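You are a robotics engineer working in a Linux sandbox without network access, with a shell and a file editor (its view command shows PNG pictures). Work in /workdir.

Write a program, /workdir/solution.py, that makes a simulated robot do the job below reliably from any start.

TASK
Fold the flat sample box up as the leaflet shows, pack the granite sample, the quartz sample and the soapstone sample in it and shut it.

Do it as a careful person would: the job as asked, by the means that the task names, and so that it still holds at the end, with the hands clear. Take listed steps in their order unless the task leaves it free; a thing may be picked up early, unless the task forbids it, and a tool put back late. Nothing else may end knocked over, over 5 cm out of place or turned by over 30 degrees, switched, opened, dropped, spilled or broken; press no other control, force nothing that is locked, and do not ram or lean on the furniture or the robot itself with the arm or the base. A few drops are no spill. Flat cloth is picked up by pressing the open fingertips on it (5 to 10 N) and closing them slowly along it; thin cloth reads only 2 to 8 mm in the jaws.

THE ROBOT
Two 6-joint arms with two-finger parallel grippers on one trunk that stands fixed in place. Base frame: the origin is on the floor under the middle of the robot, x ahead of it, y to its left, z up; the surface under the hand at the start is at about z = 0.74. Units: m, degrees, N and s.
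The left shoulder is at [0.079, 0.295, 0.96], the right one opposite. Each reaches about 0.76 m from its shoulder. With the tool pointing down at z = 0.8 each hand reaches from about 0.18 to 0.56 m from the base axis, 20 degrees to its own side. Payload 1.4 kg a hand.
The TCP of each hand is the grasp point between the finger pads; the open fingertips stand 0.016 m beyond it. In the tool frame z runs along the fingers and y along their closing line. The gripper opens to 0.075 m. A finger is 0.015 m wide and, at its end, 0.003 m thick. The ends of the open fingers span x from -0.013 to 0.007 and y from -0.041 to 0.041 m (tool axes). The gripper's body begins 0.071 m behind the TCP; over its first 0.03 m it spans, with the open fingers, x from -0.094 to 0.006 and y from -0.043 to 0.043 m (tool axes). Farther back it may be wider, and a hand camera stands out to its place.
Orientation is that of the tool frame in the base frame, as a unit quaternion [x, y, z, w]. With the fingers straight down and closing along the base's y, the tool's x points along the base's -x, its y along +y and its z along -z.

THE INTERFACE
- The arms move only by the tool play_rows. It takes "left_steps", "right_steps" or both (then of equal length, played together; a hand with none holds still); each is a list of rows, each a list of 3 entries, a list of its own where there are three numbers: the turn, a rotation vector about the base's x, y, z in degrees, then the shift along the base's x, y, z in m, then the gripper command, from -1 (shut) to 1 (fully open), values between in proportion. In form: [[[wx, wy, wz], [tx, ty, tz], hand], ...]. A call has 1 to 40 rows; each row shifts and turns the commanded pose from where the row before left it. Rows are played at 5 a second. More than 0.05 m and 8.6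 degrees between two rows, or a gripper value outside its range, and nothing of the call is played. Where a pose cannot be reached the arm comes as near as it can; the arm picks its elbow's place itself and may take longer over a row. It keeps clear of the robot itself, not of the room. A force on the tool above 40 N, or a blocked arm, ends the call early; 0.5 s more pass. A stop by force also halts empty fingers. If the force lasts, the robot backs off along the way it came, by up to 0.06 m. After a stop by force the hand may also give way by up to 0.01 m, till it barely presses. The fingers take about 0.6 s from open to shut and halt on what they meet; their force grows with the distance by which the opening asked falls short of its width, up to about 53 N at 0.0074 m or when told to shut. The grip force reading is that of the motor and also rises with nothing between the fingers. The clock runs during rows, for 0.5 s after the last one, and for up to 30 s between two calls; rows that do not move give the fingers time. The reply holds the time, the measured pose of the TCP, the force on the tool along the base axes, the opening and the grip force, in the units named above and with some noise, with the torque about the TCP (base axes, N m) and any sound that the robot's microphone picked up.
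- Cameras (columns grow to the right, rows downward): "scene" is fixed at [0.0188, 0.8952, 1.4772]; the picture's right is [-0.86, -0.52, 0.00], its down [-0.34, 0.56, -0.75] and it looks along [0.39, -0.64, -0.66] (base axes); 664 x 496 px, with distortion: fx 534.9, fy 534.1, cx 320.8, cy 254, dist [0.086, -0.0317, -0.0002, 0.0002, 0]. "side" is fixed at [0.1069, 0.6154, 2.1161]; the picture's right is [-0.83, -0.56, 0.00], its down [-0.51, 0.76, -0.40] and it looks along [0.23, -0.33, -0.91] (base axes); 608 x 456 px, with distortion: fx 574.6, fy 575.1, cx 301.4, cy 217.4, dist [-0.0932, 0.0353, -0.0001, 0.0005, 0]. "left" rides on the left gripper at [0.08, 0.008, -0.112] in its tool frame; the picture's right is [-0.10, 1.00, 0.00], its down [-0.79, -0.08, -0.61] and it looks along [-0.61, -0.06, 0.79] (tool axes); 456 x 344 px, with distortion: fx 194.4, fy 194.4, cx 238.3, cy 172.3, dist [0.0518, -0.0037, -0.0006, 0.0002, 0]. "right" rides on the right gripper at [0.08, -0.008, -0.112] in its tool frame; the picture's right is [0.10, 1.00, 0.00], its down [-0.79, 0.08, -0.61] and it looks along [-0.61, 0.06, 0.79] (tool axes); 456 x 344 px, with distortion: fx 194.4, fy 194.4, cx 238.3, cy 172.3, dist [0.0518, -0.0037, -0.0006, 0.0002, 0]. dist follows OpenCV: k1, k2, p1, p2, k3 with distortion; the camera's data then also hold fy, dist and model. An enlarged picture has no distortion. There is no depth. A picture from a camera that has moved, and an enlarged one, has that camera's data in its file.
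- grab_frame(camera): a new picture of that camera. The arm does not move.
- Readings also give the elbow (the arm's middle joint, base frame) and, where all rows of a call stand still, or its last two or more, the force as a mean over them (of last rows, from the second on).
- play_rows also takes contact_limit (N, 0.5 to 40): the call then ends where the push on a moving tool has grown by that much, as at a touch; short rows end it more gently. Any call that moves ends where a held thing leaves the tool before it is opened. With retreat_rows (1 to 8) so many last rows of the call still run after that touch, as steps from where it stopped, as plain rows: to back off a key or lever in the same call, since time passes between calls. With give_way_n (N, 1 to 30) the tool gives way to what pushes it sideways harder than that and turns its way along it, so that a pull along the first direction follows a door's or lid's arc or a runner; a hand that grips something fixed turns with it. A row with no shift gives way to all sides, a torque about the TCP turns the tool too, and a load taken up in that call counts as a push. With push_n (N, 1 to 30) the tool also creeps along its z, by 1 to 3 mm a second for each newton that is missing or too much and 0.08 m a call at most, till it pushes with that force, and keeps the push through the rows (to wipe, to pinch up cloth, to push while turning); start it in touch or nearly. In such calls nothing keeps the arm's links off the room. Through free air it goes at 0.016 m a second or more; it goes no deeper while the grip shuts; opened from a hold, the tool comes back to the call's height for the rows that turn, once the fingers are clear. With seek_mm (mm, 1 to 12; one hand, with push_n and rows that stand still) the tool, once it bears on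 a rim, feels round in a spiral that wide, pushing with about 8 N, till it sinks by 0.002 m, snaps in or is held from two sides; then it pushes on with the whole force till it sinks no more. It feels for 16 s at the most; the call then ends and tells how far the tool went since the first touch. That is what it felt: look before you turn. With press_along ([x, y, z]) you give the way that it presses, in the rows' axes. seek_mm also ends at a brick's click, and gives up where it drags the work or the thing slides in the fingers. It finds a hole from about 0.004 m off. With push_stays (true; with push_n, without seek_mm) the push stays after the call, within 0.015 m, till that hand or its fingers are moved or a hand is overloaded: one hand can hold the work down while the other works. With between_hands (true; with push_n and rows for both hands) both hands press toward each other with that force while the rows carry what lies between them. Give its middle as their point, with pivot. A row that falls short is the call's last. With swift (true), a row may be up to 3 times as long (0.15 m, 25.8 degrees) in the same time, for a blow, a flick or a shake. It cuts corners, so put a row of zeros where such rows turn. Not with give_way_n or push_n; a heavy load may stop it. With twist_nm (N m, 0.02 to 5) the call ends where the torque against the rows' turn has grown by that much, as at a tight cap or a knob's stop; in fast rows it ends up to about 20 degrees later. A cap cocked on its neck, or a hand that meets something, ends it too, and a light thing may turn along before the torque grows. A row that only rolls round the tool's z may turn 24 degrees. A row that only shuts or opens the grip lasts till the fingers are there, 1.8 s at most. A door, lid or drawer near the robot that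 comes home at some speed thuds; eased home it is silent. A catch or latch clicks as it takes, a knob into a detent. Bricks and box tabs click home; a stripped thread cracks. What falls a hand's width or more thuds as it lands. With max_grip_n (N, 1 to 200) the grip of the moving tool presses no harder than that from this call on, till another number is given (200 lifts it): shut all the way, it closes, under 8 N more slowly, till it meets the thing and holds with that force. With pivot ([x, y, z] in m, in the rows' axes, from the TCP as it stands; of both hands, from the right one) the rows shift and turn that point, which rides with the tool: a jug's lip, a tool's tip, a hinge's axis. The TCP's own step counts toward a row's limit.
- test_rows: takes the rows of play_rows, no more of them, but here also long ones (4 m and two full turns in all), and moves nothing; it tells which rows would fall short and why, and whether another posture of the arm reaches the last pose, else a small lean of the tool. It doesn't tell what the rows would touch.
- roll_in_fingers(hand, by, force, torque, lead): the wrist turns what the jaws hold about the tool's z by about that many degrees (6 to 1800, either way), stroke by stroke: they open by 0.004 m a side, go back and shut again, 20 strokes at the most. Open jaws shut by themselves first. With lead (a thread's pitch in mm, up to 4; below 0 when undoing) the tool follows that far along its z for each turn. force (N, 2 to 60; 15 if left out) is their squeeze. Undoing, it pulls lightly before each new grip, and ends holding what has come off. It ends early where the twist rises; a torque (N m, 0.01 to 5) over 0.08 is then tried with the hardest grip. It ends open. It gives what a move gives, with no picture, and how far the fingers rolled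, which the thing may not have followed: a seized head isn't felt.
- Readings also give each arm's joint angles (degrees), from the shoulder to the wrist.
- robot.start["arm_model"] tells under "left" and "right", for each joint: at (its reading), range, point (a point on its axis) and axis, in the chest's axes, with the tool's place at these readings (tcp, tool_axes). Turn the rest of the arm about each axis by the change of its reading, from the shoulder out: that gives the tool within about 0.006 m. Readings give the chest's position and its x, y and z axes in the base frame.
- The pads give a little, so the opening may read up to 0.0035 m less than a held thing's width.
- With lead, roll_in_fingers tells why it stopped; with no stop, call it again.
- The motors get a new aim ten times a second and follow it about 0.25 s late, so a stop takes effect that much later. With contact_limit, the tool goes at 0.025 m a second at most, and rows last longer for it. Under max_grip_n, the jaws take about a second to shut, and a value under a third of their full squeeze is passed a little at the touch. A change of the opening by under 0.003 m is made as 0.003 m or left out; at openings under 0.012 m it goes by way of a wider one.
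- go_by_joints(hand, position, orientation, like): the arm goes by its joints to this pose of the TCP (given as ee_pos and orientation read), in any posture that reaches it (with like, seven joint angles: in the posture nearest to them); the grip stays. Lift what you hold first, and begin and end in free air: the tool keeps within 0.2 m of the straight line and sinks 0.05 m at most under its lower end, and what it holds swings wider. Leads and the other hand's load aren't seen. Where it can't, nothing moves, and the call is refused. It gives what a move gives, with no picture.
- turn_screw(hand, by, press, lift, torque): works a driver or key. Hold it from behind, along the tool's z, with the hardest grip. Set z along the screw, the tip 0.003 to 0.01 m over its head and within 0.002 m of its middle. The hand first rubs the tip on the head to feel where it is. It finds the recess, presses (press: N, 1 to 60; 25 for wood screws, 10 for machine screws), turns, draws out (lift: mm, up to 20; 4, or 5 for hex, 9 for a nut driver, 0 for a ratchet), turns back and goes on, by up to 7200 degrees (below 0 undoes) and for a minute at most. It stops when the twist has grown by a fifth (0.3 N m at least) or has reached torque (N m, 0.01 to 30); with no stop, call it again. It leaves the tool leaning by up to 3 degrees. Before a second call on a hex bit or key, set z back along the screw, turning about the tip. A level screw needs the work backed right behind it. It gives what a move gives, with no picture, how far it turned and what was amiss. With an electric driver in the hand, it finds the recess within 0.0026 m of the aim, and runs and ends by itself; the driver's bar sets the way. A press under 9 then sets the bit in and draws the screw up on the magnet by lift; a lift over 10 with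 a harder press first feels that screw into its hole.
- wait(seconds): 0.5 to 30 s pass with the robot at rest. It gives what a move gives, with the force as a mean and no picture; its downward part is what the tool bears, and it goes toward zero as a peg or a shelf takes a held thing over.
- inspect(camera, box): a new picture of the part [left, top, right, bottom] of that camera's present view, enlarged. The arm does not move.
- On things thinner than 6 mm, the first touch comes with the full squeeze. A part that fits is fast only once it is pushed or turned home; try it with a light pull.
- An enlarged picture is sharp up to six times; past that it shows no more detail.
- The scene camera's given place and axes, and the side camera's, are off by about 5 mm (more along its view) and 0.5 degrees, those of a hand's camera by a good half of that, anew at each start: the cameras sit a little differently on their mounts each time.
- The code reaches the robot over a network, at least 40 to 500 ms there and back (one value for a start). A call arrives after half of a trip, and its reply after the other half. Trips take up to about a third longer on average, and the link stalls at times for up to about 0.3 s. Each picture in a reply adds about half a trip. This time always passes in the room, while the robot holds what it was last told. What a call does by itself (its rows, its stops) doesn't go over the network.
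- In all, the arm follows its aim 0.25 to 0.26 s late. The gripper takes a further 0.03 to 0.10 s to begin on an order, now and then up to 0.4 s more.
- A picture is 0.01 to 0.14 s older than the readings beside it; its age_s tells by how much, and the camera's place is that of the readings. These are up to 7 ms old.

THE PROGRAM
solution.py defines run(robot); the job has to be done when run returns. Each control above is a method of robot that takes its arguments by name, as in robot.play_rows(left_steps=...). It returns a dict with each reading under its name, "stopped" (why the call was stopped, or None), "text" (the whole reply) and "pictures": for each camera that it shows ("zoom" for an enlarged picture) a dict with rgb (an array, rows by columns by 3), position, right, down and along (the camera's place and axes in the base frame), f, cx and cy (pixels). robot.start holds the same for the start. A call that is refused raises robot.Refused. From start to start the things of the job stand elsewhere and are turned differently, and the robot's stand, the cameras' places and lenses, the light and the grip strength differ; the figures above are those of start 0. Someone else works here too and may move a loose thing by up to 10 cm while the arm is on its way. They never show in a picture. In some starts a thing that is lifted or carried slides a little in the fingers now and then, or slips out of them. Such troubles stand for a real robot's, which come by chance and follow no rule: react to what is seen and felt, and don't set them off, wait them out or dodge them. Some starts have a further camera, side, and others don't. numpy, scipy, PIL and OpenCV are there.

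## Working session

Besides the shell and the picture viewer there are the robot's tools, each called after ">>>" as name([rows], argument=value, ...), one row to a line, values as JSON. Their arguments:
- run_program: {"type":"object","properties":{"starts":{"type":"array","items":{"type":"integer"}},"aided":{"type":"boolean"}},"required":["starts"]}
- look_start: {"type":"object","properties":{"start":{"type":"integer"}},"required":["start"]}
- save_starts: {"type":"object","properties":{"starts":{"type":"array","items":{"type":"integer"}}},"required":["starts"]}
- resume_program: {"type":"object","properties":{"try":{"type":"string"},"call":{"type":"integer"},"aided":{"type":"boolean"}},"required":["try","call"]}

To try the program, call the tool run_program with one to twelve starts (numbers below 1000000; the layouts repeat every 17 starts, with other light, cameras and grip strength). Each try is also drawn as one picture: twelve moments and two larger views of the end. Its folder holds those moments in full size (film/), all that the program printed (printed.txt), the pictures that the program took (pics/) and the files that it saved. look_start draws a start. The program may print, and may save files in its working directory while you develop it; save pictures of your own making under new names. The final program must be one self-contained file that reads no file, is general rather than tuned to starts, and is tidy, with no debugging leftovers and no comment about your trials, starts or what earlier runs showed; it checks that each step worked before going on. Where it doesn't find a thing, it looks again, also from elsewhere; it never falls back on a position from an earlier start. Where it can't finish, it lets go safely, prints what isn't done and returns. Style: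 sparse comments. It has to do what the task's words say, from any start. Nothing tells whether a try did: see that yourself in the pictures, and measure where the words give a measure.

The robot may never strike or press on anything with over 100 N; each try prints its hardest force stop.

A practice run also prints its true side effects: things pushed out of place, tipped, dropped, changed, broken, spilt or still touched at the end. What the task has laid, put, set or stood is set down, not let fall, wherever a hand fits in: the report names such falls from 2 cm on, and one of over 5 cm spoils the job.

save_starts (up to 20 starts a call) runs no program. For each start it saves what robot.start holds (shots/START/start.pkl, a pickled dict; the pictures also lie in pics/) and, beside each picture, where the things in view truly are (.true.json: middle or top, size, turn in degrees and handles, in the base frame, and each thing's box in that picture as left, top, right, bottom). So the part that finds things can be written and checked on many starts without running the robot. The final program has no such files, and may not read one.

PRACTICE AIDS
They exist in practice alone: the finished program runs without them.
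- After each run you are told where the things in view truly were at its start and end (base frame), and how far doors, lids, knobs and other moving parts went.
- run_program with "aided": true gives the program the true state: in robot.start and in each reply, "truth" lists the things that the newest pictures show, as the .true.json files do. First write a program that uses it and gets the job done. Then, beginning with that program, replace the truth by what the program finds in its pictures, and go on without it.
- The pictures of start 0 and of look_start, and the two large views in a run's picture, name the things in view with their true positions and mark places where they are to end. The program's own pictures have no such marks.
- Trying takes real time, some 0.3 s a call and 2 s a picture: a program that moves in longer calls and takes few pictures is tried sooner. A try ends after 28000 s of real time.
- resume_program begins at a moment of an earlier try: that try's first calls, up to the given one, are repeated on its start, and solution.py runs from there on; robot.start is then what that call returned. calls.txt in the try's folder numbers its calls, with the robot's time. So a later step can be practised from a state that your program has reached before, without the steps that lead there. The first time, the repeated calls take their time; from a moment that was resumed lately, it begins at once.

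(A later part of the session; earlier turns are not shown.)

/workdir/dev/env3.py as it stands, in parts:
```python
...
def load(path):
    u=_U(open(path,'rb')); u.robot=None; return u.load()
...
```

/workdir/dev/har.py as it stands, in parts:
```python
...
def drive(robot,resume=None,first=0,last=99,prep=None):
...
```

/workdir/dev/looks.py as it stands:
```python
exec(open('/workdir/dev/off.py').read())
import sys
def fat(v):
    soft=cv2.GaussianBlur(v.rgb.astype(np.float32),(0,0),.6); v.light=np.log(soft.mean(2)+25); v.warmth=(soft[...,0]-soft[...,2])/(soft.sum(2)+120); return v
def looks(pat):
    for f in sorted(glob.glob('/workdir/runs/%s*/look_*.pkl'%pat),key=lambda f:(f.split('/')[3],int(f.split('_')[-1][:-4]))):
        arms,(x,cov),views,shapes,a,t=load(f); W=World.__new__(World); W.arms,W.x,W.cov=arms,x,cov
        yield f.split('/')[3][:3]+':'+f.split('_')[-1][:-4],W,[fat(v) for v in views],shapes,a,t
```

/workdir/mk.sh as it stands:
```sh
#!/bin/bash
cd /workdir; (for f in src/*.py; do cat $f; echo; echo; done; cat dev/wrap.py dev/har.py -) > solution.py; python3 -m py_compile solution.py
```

```bash
cd /workdir; ./lg 079_start2 200; ./lg 079_start4 220
```

```text
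#### 079_start2
locate ['0.74', '0.16']
  stone granite 0.62 err [2 2] -0 true [353 72 24] 0
  stone quartz 0.62 err [3 2] -1 true [276 59 24] 0
  stone soapstone 0.60 err [2 3] -1 true [199 46 24] 0
== checkpoint 0 find the blank (61s) call 21 t 23.3 | 
crease left left (0, 0, 1) 1.00
  slack 0.5 sq 9
  bend left 0->36 #33 tip [-102 10 19] gap 63.6 sq 10 F [-7 -2 23] 38
  look #36 lesc 0.86 [-6 -1 -0] 14/15 sc 81 80 [12] 
    72 72 inset 26.6 true 77
  bend left 14->72 #42 tip [-96 6 23] gap 49.4 sq 0 F [-7 -2 23] 77
  look #45 lesc 0.75 [-6 -1 -1] 33/36 sc 76 77 [32] 
    94 94 inset 31.0 true 97
  bend left 33->94 #53 tip [-86 5 22] gap 44.9 sq 0 F [-6 -3 24] 97
  look #56 lesc 0.81 [-5 -1 -1] 52/47 sc 84 90 [44] OFF left=5
  look #58 le 0.51 [-5 -1 -1]   OFF left=5
    130 124 inset 37.5 true 124
    151 144 inset 34.9 true 142
    151 148 inset 34.0 true 146
  bend left 52->148 #65 tip [-70 3 15] gap 19.7 sq 4 F [-5 -1 23] 146
  look #68 lesc 0.74 [-7 -0 -1] 81/81 sc 65 70 [84] 
crease right left (0, 0, -1) 1.00
  slack -5.5 sq 9
  bend right 0->36 #82 tip [110 8 21] gap 58.8 sq 9 F [7 0 21] 35
  look #85 lesc 0.76 [-6 -1 -0] 13/13 sc 62 62 [12] 
  look #87 le 0.64 [-7 -2 -0]   
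    72 72 inset 26.6 true 71
  bend right 13->72 #93 tip [99 4 26] gap 50.9 sq 0 F [7 -0 24] 71
  look #96 lesc 0.69 [-6 -1 -0] 36/33 sc 49 50 [24] 
  look #98 le 0.46 [-7 -2 -0]   
    130 122 inset 28.2 true 124
    151 142 inset 25.5 true 140
    151 146 inset 24.3 true 143
  bend right 36->146 #106 tip [78 4 16] gap 14.9 sq 8 F [4 1 22] 143
  look #109 lesc 0.75 [-6 -1 -0] 77/80 sc 59 59 [76] 
    138 130 inset 43.1 true 132
    159 152 inset 37.8 true 149
   #116 play_rows STOP stopped in row 8 (left hand): the held thing left the tool {}
  bend right 77->152 #116 tip [72 -4 17] gap 15.8 sq 1 F [-0 1 2] 132
  look #119 lesc 0.72 [-6 -0 -1] 87/88 sc 52 54 [84] 
== checkpoint 1 raise the side walls (248s) call 120 t 217.2 | left=81 lfe=-9 lbe=-9 right=88 rfe=-25 rbe=-25
bench [0.35 0.38 -176.00] -1.03
drag left ('left', 0, 0, -1) 16 16 [0.025 -0.176 77.323]
   relax #121 left [-0.6 0.9 -1.7 3.4 -3.6 0.4]
ears {'left front ear': 0, 'left back ear': 0, 'right front ear': 0, 'right back ear': 0} -0.30
TROUBLE there is no room to fold the ears
   at #130 left=81 lfe=-9 lbe=-9 right=88 rfe=-25 rbe=-25
   relax #135 left [-1.9 -2.1 3.7 -2.8 -2.0 -0.5]
locate ['0.73']
  look #156 rileleleleleleririscsi 0.75 [-5 -0 -1]   OFF right=-6
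  stone granite 0.58 err [3 3] -0 true [-21 535 24] 0
  stone quartz 0.63 err [5 2] -0 true [-24 457 24] 0
  stone soapstone 0.55 err [4 4] -1 true [-26 379 24] 0
ears {'left front ear': 0, 'left back ear': 0, 'right front ear': 0, 'right back ear': 0} -0.30
TROUBLE there is no room to fold the ears
   at #156 left=81 lfe=-9 lbe=-9 right=88 rfe=-25 rbe=-25
locate ['0.73']
  look #180 rileleleleleleririscsi 0.76 [-5 -0 -1]   OFF right=-9
  stone granite 0.55 err [3 5] -0 true [-21 535 24] 0
  stone quartz 0.58 err [6 2] -2 true [-23 457 24] 0
  stone soapstone 0.56 err [5 4] -2 true [-26 379 24] 0
ears {'left front ear': 0, 'left back ear': 0, 'right front ear': 0, 'right back ear': 0} -0.30
TROUBLE there is no room to fold the ears
   at #180 left=81 lfe=-9 lbe=-9 right=88 rfe=-25 rbe=-25
   relax #182 left [0.6 0.0 -0.4 -0.6 -0.3 0.6]
locate ['0.78']
  look #204 rileleleleleleririscsi 0.80 [-4 0 -1]   OFF right=-9
  stone granite 0.62 err [5 2] 0 true [-21 535 24] 0
  stone quartz 0.65 err [6 2] -1 true [-23 457 24] 0
  stone soapstone 0.56 err [4 3] -3 true [-26 379 24] 0
ears {'left front ear': 0, 'left back ear': 0, 'right front ear': 0, 'right back ear': 0} -0.30
TROUBLE there is no room to fold the ears
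   at #204 left=81 lfe=-9 lbe=-9 right=88 rfe=-25 rbe=-25
locate ['0.75']
  look #227 rileleleleleleririscsi 0.78 [-4 -0 -1]   OFF right=-9
  stone granite 0.60 err [4 2] -1 true [-20 535 24] 0
  stone quartz 0.64 err [5 1] -1 true [-23 457 24] 0
  stone soapstone 0.57 err [4 5] -1 true [-25 379 24] 0
ears {'left front ear': 0, 'left back ear': 0, 'right front ear': 0, 'right back ear': 0} -0.30
TROUBLE there is no room to fold the ears
   at #227 left=81 lfe=-9 lbe=-9 right=88 rfe=-25 rbe=-25
   relax #229 left [-0.1 0.7 -1.2 0.7 0.1 -0.0]
locate ['0.75']
  look #251 rileleleleleleririscsi 0.77 [-4 0 -1]   OFF right=-9
  stone granite 0.53 err [3 1] -2 true [-20 535 24] 0
  stone quartz 0.55 err [7 0] -2 true [-23 457 24] 0
  stone soapstone 0.54 err [4 2] -3 true [-25 379 24] 0
ears {'left front ear': 0, 'left back ear': 0, 'right front ear': 0, 'right back ear': 0} -0.30
TROUBLE there is no room to fold the ears
   at #251 left=81 lfe=-9 lbe=-9 right=88 rfe=-25 rbe=-25
   relax #253 left [0.6 0.1 -0.6 0.1 -0.0 -0.3]
GAVE UP there is no room to fold the ears
end left=81 lfe=-9 lbe=-9 right=88 rfe=-25 rbe=-25
#### 079_start4
locate ['0.78', '0.20']
  stone granite 0.58 err [0 1] 0 true [243 153 24] 0
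  stone quartz 0.65 err [-2 0] 1 true [321 155 24] 0
  stone soapstone 0.56 err [-3 0] -1 true [398 158 24] 0
== checkpoint 0 find the blank (65s) call 21 t 23.0 | 
crease left left (0, 0, 1) 1.00
  slack -1.2 sq 10
  bend left 0->36 #35 tip [-108 10 22] gap 61.2 sq 10 F [-6 -3 21] 39
  look #38 lesc 0.89 [-3 3 -0] 13/15 sc 78 78 [12] 
    72 72 inset 26.5 true 76
  bend left 13->72 #43 tip [-98 4 27] gap 50.0 sq 0 F [-6 -3 26] 76
  look #46 lesc 0.80 [-4 2 -0] 33/36 sc 85 85 [32] 
    94 94 inset 31.0 true 94
  bend left 33->94 #54 tip [-89 10 26] gap 45.1 sq 0 F [-6 -3 25] 94
  look #57 lesc 0.81 [-4 2 -0] 43/46 sc 85 86 [40] 
    130 123 inset 31.2 true 125
   #63 play_rows STOP stopped in row 7 (left hand): the held thing left the tool {}
  bend left 43->123 #63 tip [-81 -4 15] gap 16.1 sq 1 F [-0 1 1] 118
  look #66 lesc 0.75 [-3 2 0] 69/75 sc 60 61 [68] OFF left=-6
  look #68 le 0.75 [-3 1 0]   OFF left=-5
    146 144 inset 46.1 true 145
    166 163 inset 38.0 true 160
    166 165 inset 37.3 true 161
  bend left 69->165 #76 tip [-64 7 18] gap 12.9 sq 9 F [-5 -5 25] 161
  look #79 lesc 0.70 [-4 3 -0] 94/92 sc 71 71 [92] 
crease right left (0, 0, -1) 1.00
   relax #81 left [0.6 1.1 -2.7 4.0 3.6 -0.8]
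  slack -3.3 sq 10
  bend right 0->36 #94 tip [107 7 23] gap 59.5 sq 10 F [7 -4 24] 38
  look #97 lesc 0.84 [-3 3 -0] 15/15 sc 39 40 [8] 
    74 74 inset 26.8 true 73
  bend right 15->74 #103 tip [97 5 27] gap 48.6 sq 7 F [6 -5 25] 73
  look #106 lesc 0.81 [-4 3 -0] 34/36 sc 46 47 [24] 
    95 95 inset 31.3 true 94
  bend right 34->95 #114 tip [86 4 26] gap 46.5 sq 0 F [6 -5 26] 94
  look #117 lesc 0.84 [-3 2 -0] 44/47 sc 54 55 [36] 
    130 123 inset 31.9 true 123
    151 146 inset 29.1 true 142
    151 147 inset 29.2 true 143
  bend right 44->147 #126 tip [74 6 18] gap 17.5 sq 5 F [6 -4 26] 143
  look #129 lesc 0.85 [-4 3 0] 78/81 sc 40 41 [76] 
    137 134 inset 43.4 true 134
    158 151 inset 39.0 true 148
   #139 play_rows STOP stopped in row 6 (left hand): the held thing left the tool {}
  bend right 78->151 #139 tip [73 2 17] gap 16.4 sq 1 F [1 3 2] 128
  look #142 lesc 0.80 [-3 3 -0] 85/86 sc 40 40 [84] OFF rfe=12
== checkpoint 1 raise the side walls (302s) call 143 t 268.0 | left=92 lfe=-40 lbe=-40 right=86 rfe=-24 rbe=-24
bench [0.35 0.36 -180.00] -0.12
drag left ('left', 0, 0, -1) 16 16 [0.058 -0.105 72.524]
   relax #144 left [-0.4 1.1 -2.3 4.5 -3.0 2.2]
  look #145 le 0.77 [-5 6 -1]   OFF rfe=12
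ears {'left front ear': 0, 'left back ear': 12, 'right front ear': 0, 'right back ear': 12} 0.88
   relax #154 left [-0.6 -0.8 -1.7 1.1 -1.5 1.5]
   relax #155 right [0.3 0.7 0.6 -0.9 -0.3 -0.2]
   relax #159 left [0.3 0.0 1.6 -1.6 0.1 1.2]
  look #160 le 0.69 [-11 2 -1]   
  ear 154 #168 tip [-130 -109 44] gap 19.6 sq 0 F [0 -9 26] -29 80 86
  released #170 tip [-141 -107 46] gap 40.9 sq 0 F [1 0 20] -29 80 86
  look #173 lesc 0.44 [-4 4 0] 95/-29 sc 6 9 [4] OFF left=15 lfe=123
  look #175 le 0.40 [0 5 -0]   OFF left=15 lfe=123
   #182 play_rows STOP stopped in row 7 (left hand): the force on the tool passed its limit at 140 N {}
TROUBLE the left hand met too much resistance
   at #182 left=88 lfe=-17 lbe=-32 right=86 rfe=-24 rbe=-24
   relax #186 left [0.7 -1.0 0.4 0.1 1.3 1.2]
   relax #190 right [1.3 -1.2 -1.6 0.2 0.7 1.9]
locate ['0.64']
  look #211 rileleleleleleririscsi 0.69 [-3 2 0]   OFF lfe=114 right=-6
  stone granite 0.58 err [1 0] -1 true [-136 365 24] 0
  stone quartz 0.69 err [-1 -0] 0 true [-117 440 24] 0
  stone soapstone 0.58 err [3 -1] 0 true [-98 515 24] 0
ears {'left back ear': 12, 'right front ear': 0, 'right back ear': 12} 0.88
   relax #212 left [0.3 -0.3 0.2 -0.9 0.4 0.1]
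   relax #213 right [0.3 0.3 0.4 -2.0 -0.4 -0.6]
  look #214 ri 0.54 [-3 -0 -1]   OFF lfe=114 right=-6
  look #218 le 0.51 [-3 3 1]   OFF lfe=114 right=-6
  ear 154 #224 tip [-93 38 20] gap 19.6 sq 0 F [3 2 2] 5 106 86
  released #226 tip [-102 80 23] gap 40.6 sq 0 F [2 -2 2] 5 111 86
  look #229 lesc 0.56 [-2 2 -0] 10/5 sc 4 17 [4] OFF left=-5 lfe=115 lbe=5 right=-6
  ear 162 #235 tip [-89 51 18] gap 15.4 sq 0 F [4 2 0] 161 89 86
  released #237 tip [-82 92 18] gap 41.3 sq 0 F [3 -2 -0] 91 85 86
  look #240 lesc 0.52 [-3 2 0] 90/91 sc 10 12 [88] OFF lfe=115 right=-5
   relax #241 left [0.8 0.7 0.3 -0.4 0.8 0.9]
  look #242 le 0.56 [-4 2 0]   OFF lfe=115 right=-5
  ear 154 #249 tip [66 -61 22] gap 20.6 sq 1 F [-0 -1 2] 151 85 88
  released #251 tip [84 -91 19] gap 41.6 sq 0 F [2 2 1] 95 85 81
  look #254 lesc 0.50 [-4 2 -0] 94/94 sc 21 20 [96] OFF lfe=115
   relax #256 left [0.0 0.0 1.0 -1.1 -0.8 -0.1]
  look #257 le 0.38 [-8 1 1]   OFF lfe=115
  ear 154 #263 tip [90 52 19] gap 19.9 sq 0 F [-2 2 -2] 154 85 85
  released #265 tip [78 94 18] gap 41.3 sq 0 F [-2 -0 -0] 87 85 83
  look #268 lesc 0.66 [-4 2 -0] 85/87 sc 21 21 [88] OFF lfe=115
   relax #269 left [-0.5 -0.6 0.2 -0.2 0.4 0.2]
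   relax #272 right [-0.6 -0.9 -0.6 1.2 0.2 -0.3]
== checkpoint 2 fold the ears in (615s) call 272 t 552.0 | top=1 inner=1 left=85 lfe=-17 lbe=91 right=83 rfe=94 rbe=87
front (10, -1) ('right', 0.06, 43, 1) 0.05
   relax #273 right [0.0 -0.8 2.1 -2.3 -0.8 -0.5]
  look #274 ri 0.62 [-2 5 -1]   OFF lfe=115
  propped #280 tip [69 53 22] gap 56.3 sq 9 F [1 -1 23] 85 92
   relax #281 left [0.3 -0.1 1.1 -2.0 -0.4 -0.2]
  look #282 le 0.58 [-3 5 -0]   OFF lfe=115
  look #284 le 0.62 [-3 5 -0]   OFF lfe=115
  lifted #295 tip [-4 -110 78] gap 55.3 sq 2 F [-3 -6 0] 42 10 9
  look #298 lesc 0.57 [-3 2 -0] 18/16 -3/0 -3/1 sc 109 104 [10 8 8] OFF lfe=120
TROUBLE the left hand cannot reach its work
   at #298 front=16 left=85 lfe=-22 lbe=91 right=92 rfe=94 rbe=87
   relax #300 left [0.1 -1.2 0.4 0.1 0.2 0.8]
   relax #304 right [26.4 -30.9 0.2 2.0 0.5 17.7]
   relax #305 right [1.6 -0.1 -1.4 1.4 0.9 1.5]
locate ['0.18']
TROUBLE the box is not to be found
   at #326 front=15 left=85 lfe=-22 lbe=90 right=87 rfe=93 rbe=86
   relax #328 left [0.8 -1.3 0.4 -0.1 -0.4 0.3]
locate ['0.20']
TROUBLE the box is not to be found
   at #350 front=15 left=85 lfe=-22 lbe=90 right=87 rfe=93 rbe=86
locate ['0.18']
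TROUBLE the box is not to be found
   at #373 front=15 left=85 lfe=-22 lbe=90 right=87 rfe=93 rbe=86
locate ['0.21']
TROUBLE the box is not to be found
   at #397 front=15 left=85 lfe=-22 lbe=90 right=87 rfe=93 rbe=86
locate ['0.20']
TROUBLE the box is not to be found
   at #421 front=15 left=85 lfe=-22 lbe=90 right=87 rfe=93 rbe=86
GAVE UP the box is not to be found
end front=15 left=85 lfe=-22 lbe=90 right=87 rfe=93 rbe=86
```

View /workdir/runs/079_start2/film.png

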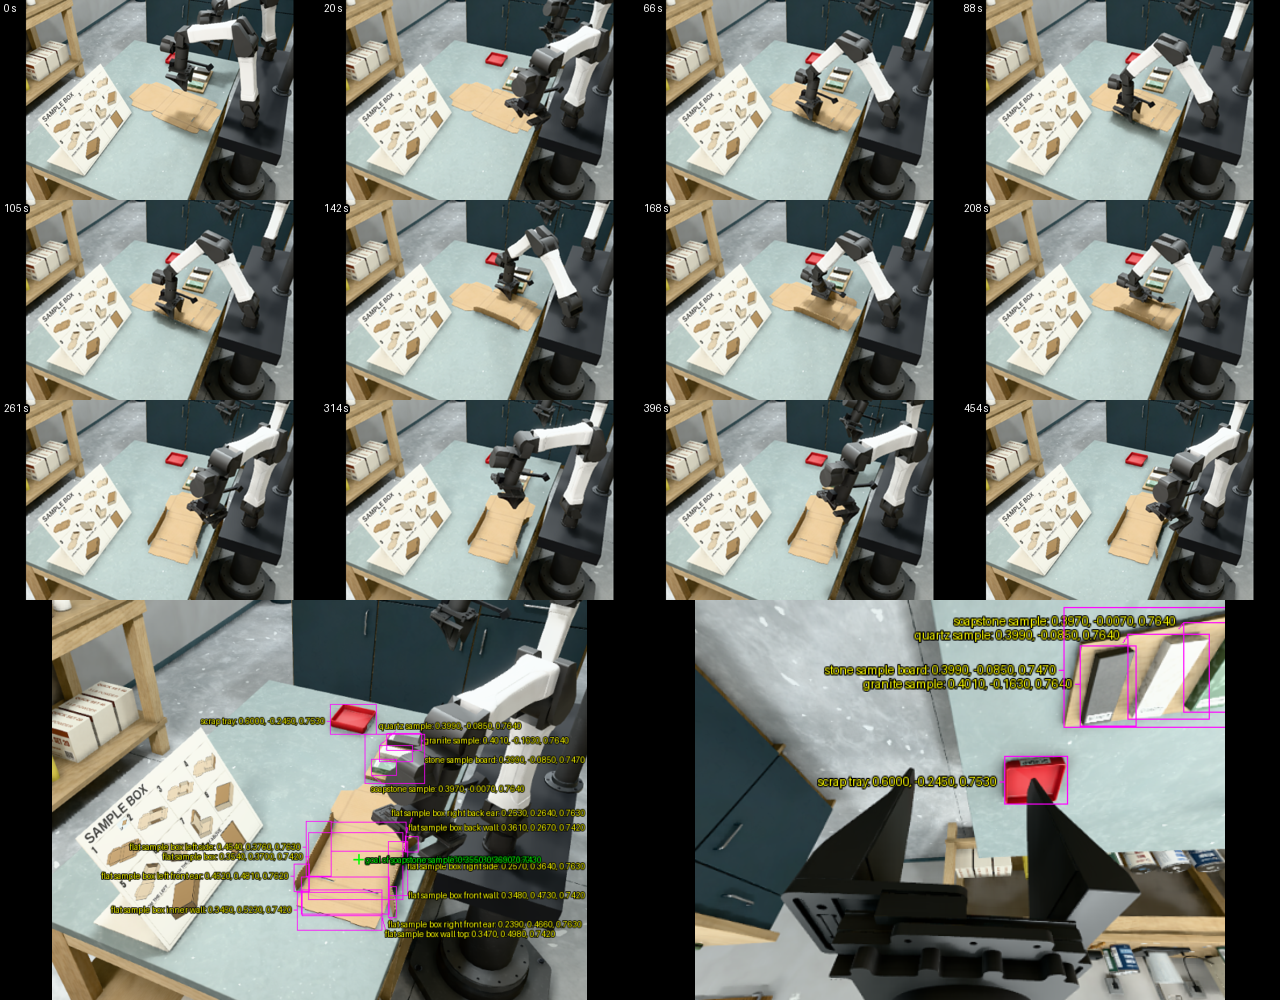

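```bash
cd /workdir; ls /tmp/sv*.pkl | wc -l; cat dev/env3.py dev/show.py; sed -n 174,184p runs/079_start4/calls.txt | cut -c1-200; sed -n 298,306p runs/079_start4/calls.txt | cut -c1-200; ls runs/079_start4 | head -30
```

```text
8
exec(open('/workdir/dev/env2.py').read())
exec(open('/workdir/dev/wrap.py').read())
log=print
def load(path):
    u=_U(open(path,'rb')); u.robot=None; return u.load()
def surveys(): return {int(f.split('start')[-1].split('/')[0]):f for f in sorted(glob.glob('/workdir/runs/*/survey.pkl'))}
exec(open('/workdir/dev/looks.py').read())
def overlay(v,box,scale=2):
    im=cv2.resize(v.rgb,None,fx=scale,fy=scale,interpolation=cv2.INTER_CUBIC).copy()
    m=cv2.resize(v.blind,None,fx=scale,fy=scale,interpolation=cv2.INTER_NEAREST)>0; im[m]=(im[m]*.6+np.array([0,0,90])).astype(np.uint8)
    e=Edges(v,box); off,found=e.search(2.5*e.sigma)
    for uv,h,f in zip(e.uv,e.half,found):
        cv2.line(im,tuple(((uv-h+.5)*scale*16).astype(int)),tuple(((uv+h+.5)*scale*16).astype(int)),(0,255,0) if f else (255,0,0),1,cv2.LINE_AA,4)
    return im
def sheet(ims,w=700,path='/tmp/a.png',cols=2):
    ims=[cv2.resize(i,(w,w*3//4),interpolation=cv2.INTER_AREA) for i in ims]
    while len(ims)%cols: ims.append(ims[0]*0)
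    cv2.imwrite(path,np.vstack([np.hstack(ims[i:i+cols]) for i in range(0,len(ims),cols)])[...,::-1])
def truebox_of(W,a,t):
    b=W.box.folded(a); return b.placed(np.array(t['centre']),t['yaw']) if t else b
if __name__=='__main__' and len(sys.argv)>2:
    ims=[]
    for tag,W,views,shapes,a,t in looks(sys.argv[1]):
        if tag.split(':')[1] in sys.argv[2:]:
            for v in views: v.p,v.R=W.camera(v,W.x)
            ims+=[overlay(v,W.box) for v in views[:2]]
            tr=W.trial(views,shapes); W.x,W.cov=tr[1:]
            for v in views: v.p,v.R=W.camera(v,W.x)
            ims+=[overlay(v,W.box) for v in views[:2]]; print(tag,tr[0],short(W.box.angle),'|',short(a))
    sheet(ims)
174 359.3 s play_rows
175 359.5 s grab_frame
176 360.6 s play_rows
177 362.4 s play_rows
178 363.3 s play_rows
179 364.3 s play_rows
180 365.2 s play_rows
181 367.1 s play_rows
182 369.3 s play_rows
183 370.8 s play_rows
184 372.1 s play_rows
298 596.0 s inspect
299 598.6 s play_rows
300 601.9 s play_rows
301 603.4 s play_rows
302 604.5 s play_rows
303 606.5 s play_rows
304 613.2 s play_rows
305 615.5 s play_rows
306 616.8 s play_rows
calls.txt
ck_143.pkl
ck_21.pkl
ck_272.pkl
film
film.png
log.txt
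look_106.pkl
look_117.pkl
look_129.pkl
look_142.pkl
look_173.pkl
look_229.pkl
look_240.pkl
look_254.pkl
look_268.pkl
look_298.pkl
look_38.pkl
look_46.pkl
look_57.pkl
look_66.pkl
look_79.pkl
look_97.pkl
pics
printed.txt
solution.py
```

```bash
cd /workdir; ls /tmp/sv*.pkl; ls runs/*/survey.pkl | tr '\n' ' '; ls runs/*/ck_21.pkl | tr '\n' ' '; ls shots | tr '\n' ' '; cat dev/env2.py dev/env.py; cat > /tmp/lay.py <<'E'
import json,glob,pickle
for i in range(17):
    T={}
    for f in glob.glob('/workdir/shots/%d/pics/*.true.json'%i):
        d=json.load(open(f)); d=d if isinstance(d,list) else d.get('things',d)
        for t in d: T[t['name']]=t
    g=lambda n:(T[n]['centre'][:2],T[n].get('yaw')) if n in T else None
    print(i,g('flat sample box'),g('stone sample board'),g('scrap tray'),[ (n,g(n)) for n in T if 'sample' not in n and 'scrap' not in n])
E
python3 /tmp/lay.py
```

```text
/tmp/sv0.pkl
/tmp/sv1.pkl
/tmp/sv11.pkl
/tmp/sv12.pkl
/tmp/sv14.pkl
/tmp/sv15.pkl
/tmp/sv4.pkl
/tmp/sv9.pkl
runs/058_start0/survey.pkl runs/058_start1/survey.pkl runs/058_start11/survey.pkl runs/058_start12/survey.pkl runs/058_start14/survey.pkl runs/058_start15/survey.pkl runs/058_start4/survey.pkl runs/058_start9/survey.pkl runs/020_start5/ck_21.pkl runs/059_start0/ck_21.pkl runs/079_start1/ck_21.pkl runs/079_start2/ck_21.pkl runs/079_start3/ck_21.pkl runs/079_start4/ck_21.pkl 0 1 10 11 12 13 14 15 16 2 3 4 5 6 7 8 9 import os,glob,pickle,json; os.chdir('/tmp')
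exec(''.join(open(f).read() for f in sorted(glob.glob('/workdir/src/*.py'))))
np.set_printoptions(precision=4,suppress=True,linewidth=200)
def fmt(v,n=1): return '['+' '.join('%.*f'%(n,x) for x in np.ravel(v))+']'
def start(i): return pickle.load(open('/workdir/shots/%d/start.pkl'%i,'rb'))
def truth(i):
    T={}
    for c in('scene','side','left','right'):
        f='/workdir/shots/%d/pics/000_%s.true.json'%(i,c)
        if os.path.exists(f):
            for t in json.load(open(f))['things']: T[t['name']]=t
    return T
def overlay(view,box,scale=2):
    im=cv2.resize(view.rgb,None,fx=scale,fy=scale,interpolation=cv2.INTER_CUBIC); E=Edges(view,box)
    m=cv2.resize(view.blind,None,fx=scale,fy=scale,interpolation=cv2.INTER_NEAREST)>0; im[m,2]=np.minimum(im[m,2].astype(int)+60,255)
    for uv,h,fr in zip(E.uv,E.half,E.free):
        a,b=[tuple((((uv+s*h*.6+.5)*scale-.5)*16).astype(int).tolist()) for s in(-1,1)]; cv2.line(im,a,b,(255,0,0) if fr else (0,255,0),1,cv2.LINE_AA,4)
    return im
def sheet(ims,n=3,w=530,name='/tmp/a.png'):
    h=w*3//4; ims=[cv2.resize(i,(w,h),interpolation=cv2.INTER_AREA) for i in ims]; ims+=[ims[0]*0]*(-len(ims)%n)
    cv2.imwrite(name,np.vstack([np.hstack(ims[i:i+n]) for i in range(0,len(ims),n)])[...,::-1])
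import os; os.chdir('/tmp')
for f in('lib0','lib1','lib3','lib2','lib4'): exec(open('/workdir/dev/%s.py'%f).read())
def start(i): return pickle.load(open('/workdir/shots/%d/start.pkl'%i,'rb'))
def truth(i):
    T={}
    for c in('scene','side','left','right'):
        f='/workdir/shots/%d/pics/000_%s.true.json'%(i,c)
        if os.path.exists(f):
            for t in json.load(open(f))['things']: T[t['name']]=t
    return T
0 ([0.327, 0.181], -100.0) ([0.396, -0.114], -23.0) None []
1 ([0.413, 0.115], -102.0) ([0.449, -0.14], -6.0) ([0.6, -0.345], -90.0) []
2 ([0.386, 0.197], -98.0) ([0.399, -0.085], 92.0) None []
3 ([0.399, 0.19], -104.0) ([0.427, -0.091], -94.0) None []
4 ([0.419, 0.265], -108.0) None None []
5 ([0.427, 0.203], -82.0) ([0.424, -0.082], -108.0) None []
6 ([0.481, 0.151], -65.0) ([0.424, -0.156], -91.0) None []
7 ([0.379, 0.18], -76.0) ([0.388, -0.126], 112.0) None []
8 ([0.424, 0.183], -85.0) ([0.55, -0.088], 8.0) None []
9 ([0.433, 0.241], 25.0) ([0.445, -0.106], 45.0) None []
10 ([0.441, 0.18], -87.0) ([0.397, -0.108], -3.0) None []
11 ([0.335, 0.148], -2.0) ([0.325, -0.178], -139.0) None []
12 ([0.352, 0.138], -81.0) ([0.453, -0.089], -6.0) None []
13 ([0.375, 0.187], -98.0) ([0.356, -0.128], -89.0) None []
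14 ([0.324, 0.172], 37.0) ([0.349, -0.233], 69.0) None []
15 ([0.413, 0.222], -80.0) None None []
16 ([0.44, 0.229], -119.0) ([0.374, -0.088], -109.0) None []
```

```bash
cd /workdir; ./mk.sh <<'E'
def run(robot): drive(robot,None,0,0)
E
```

```text
(no output)
```

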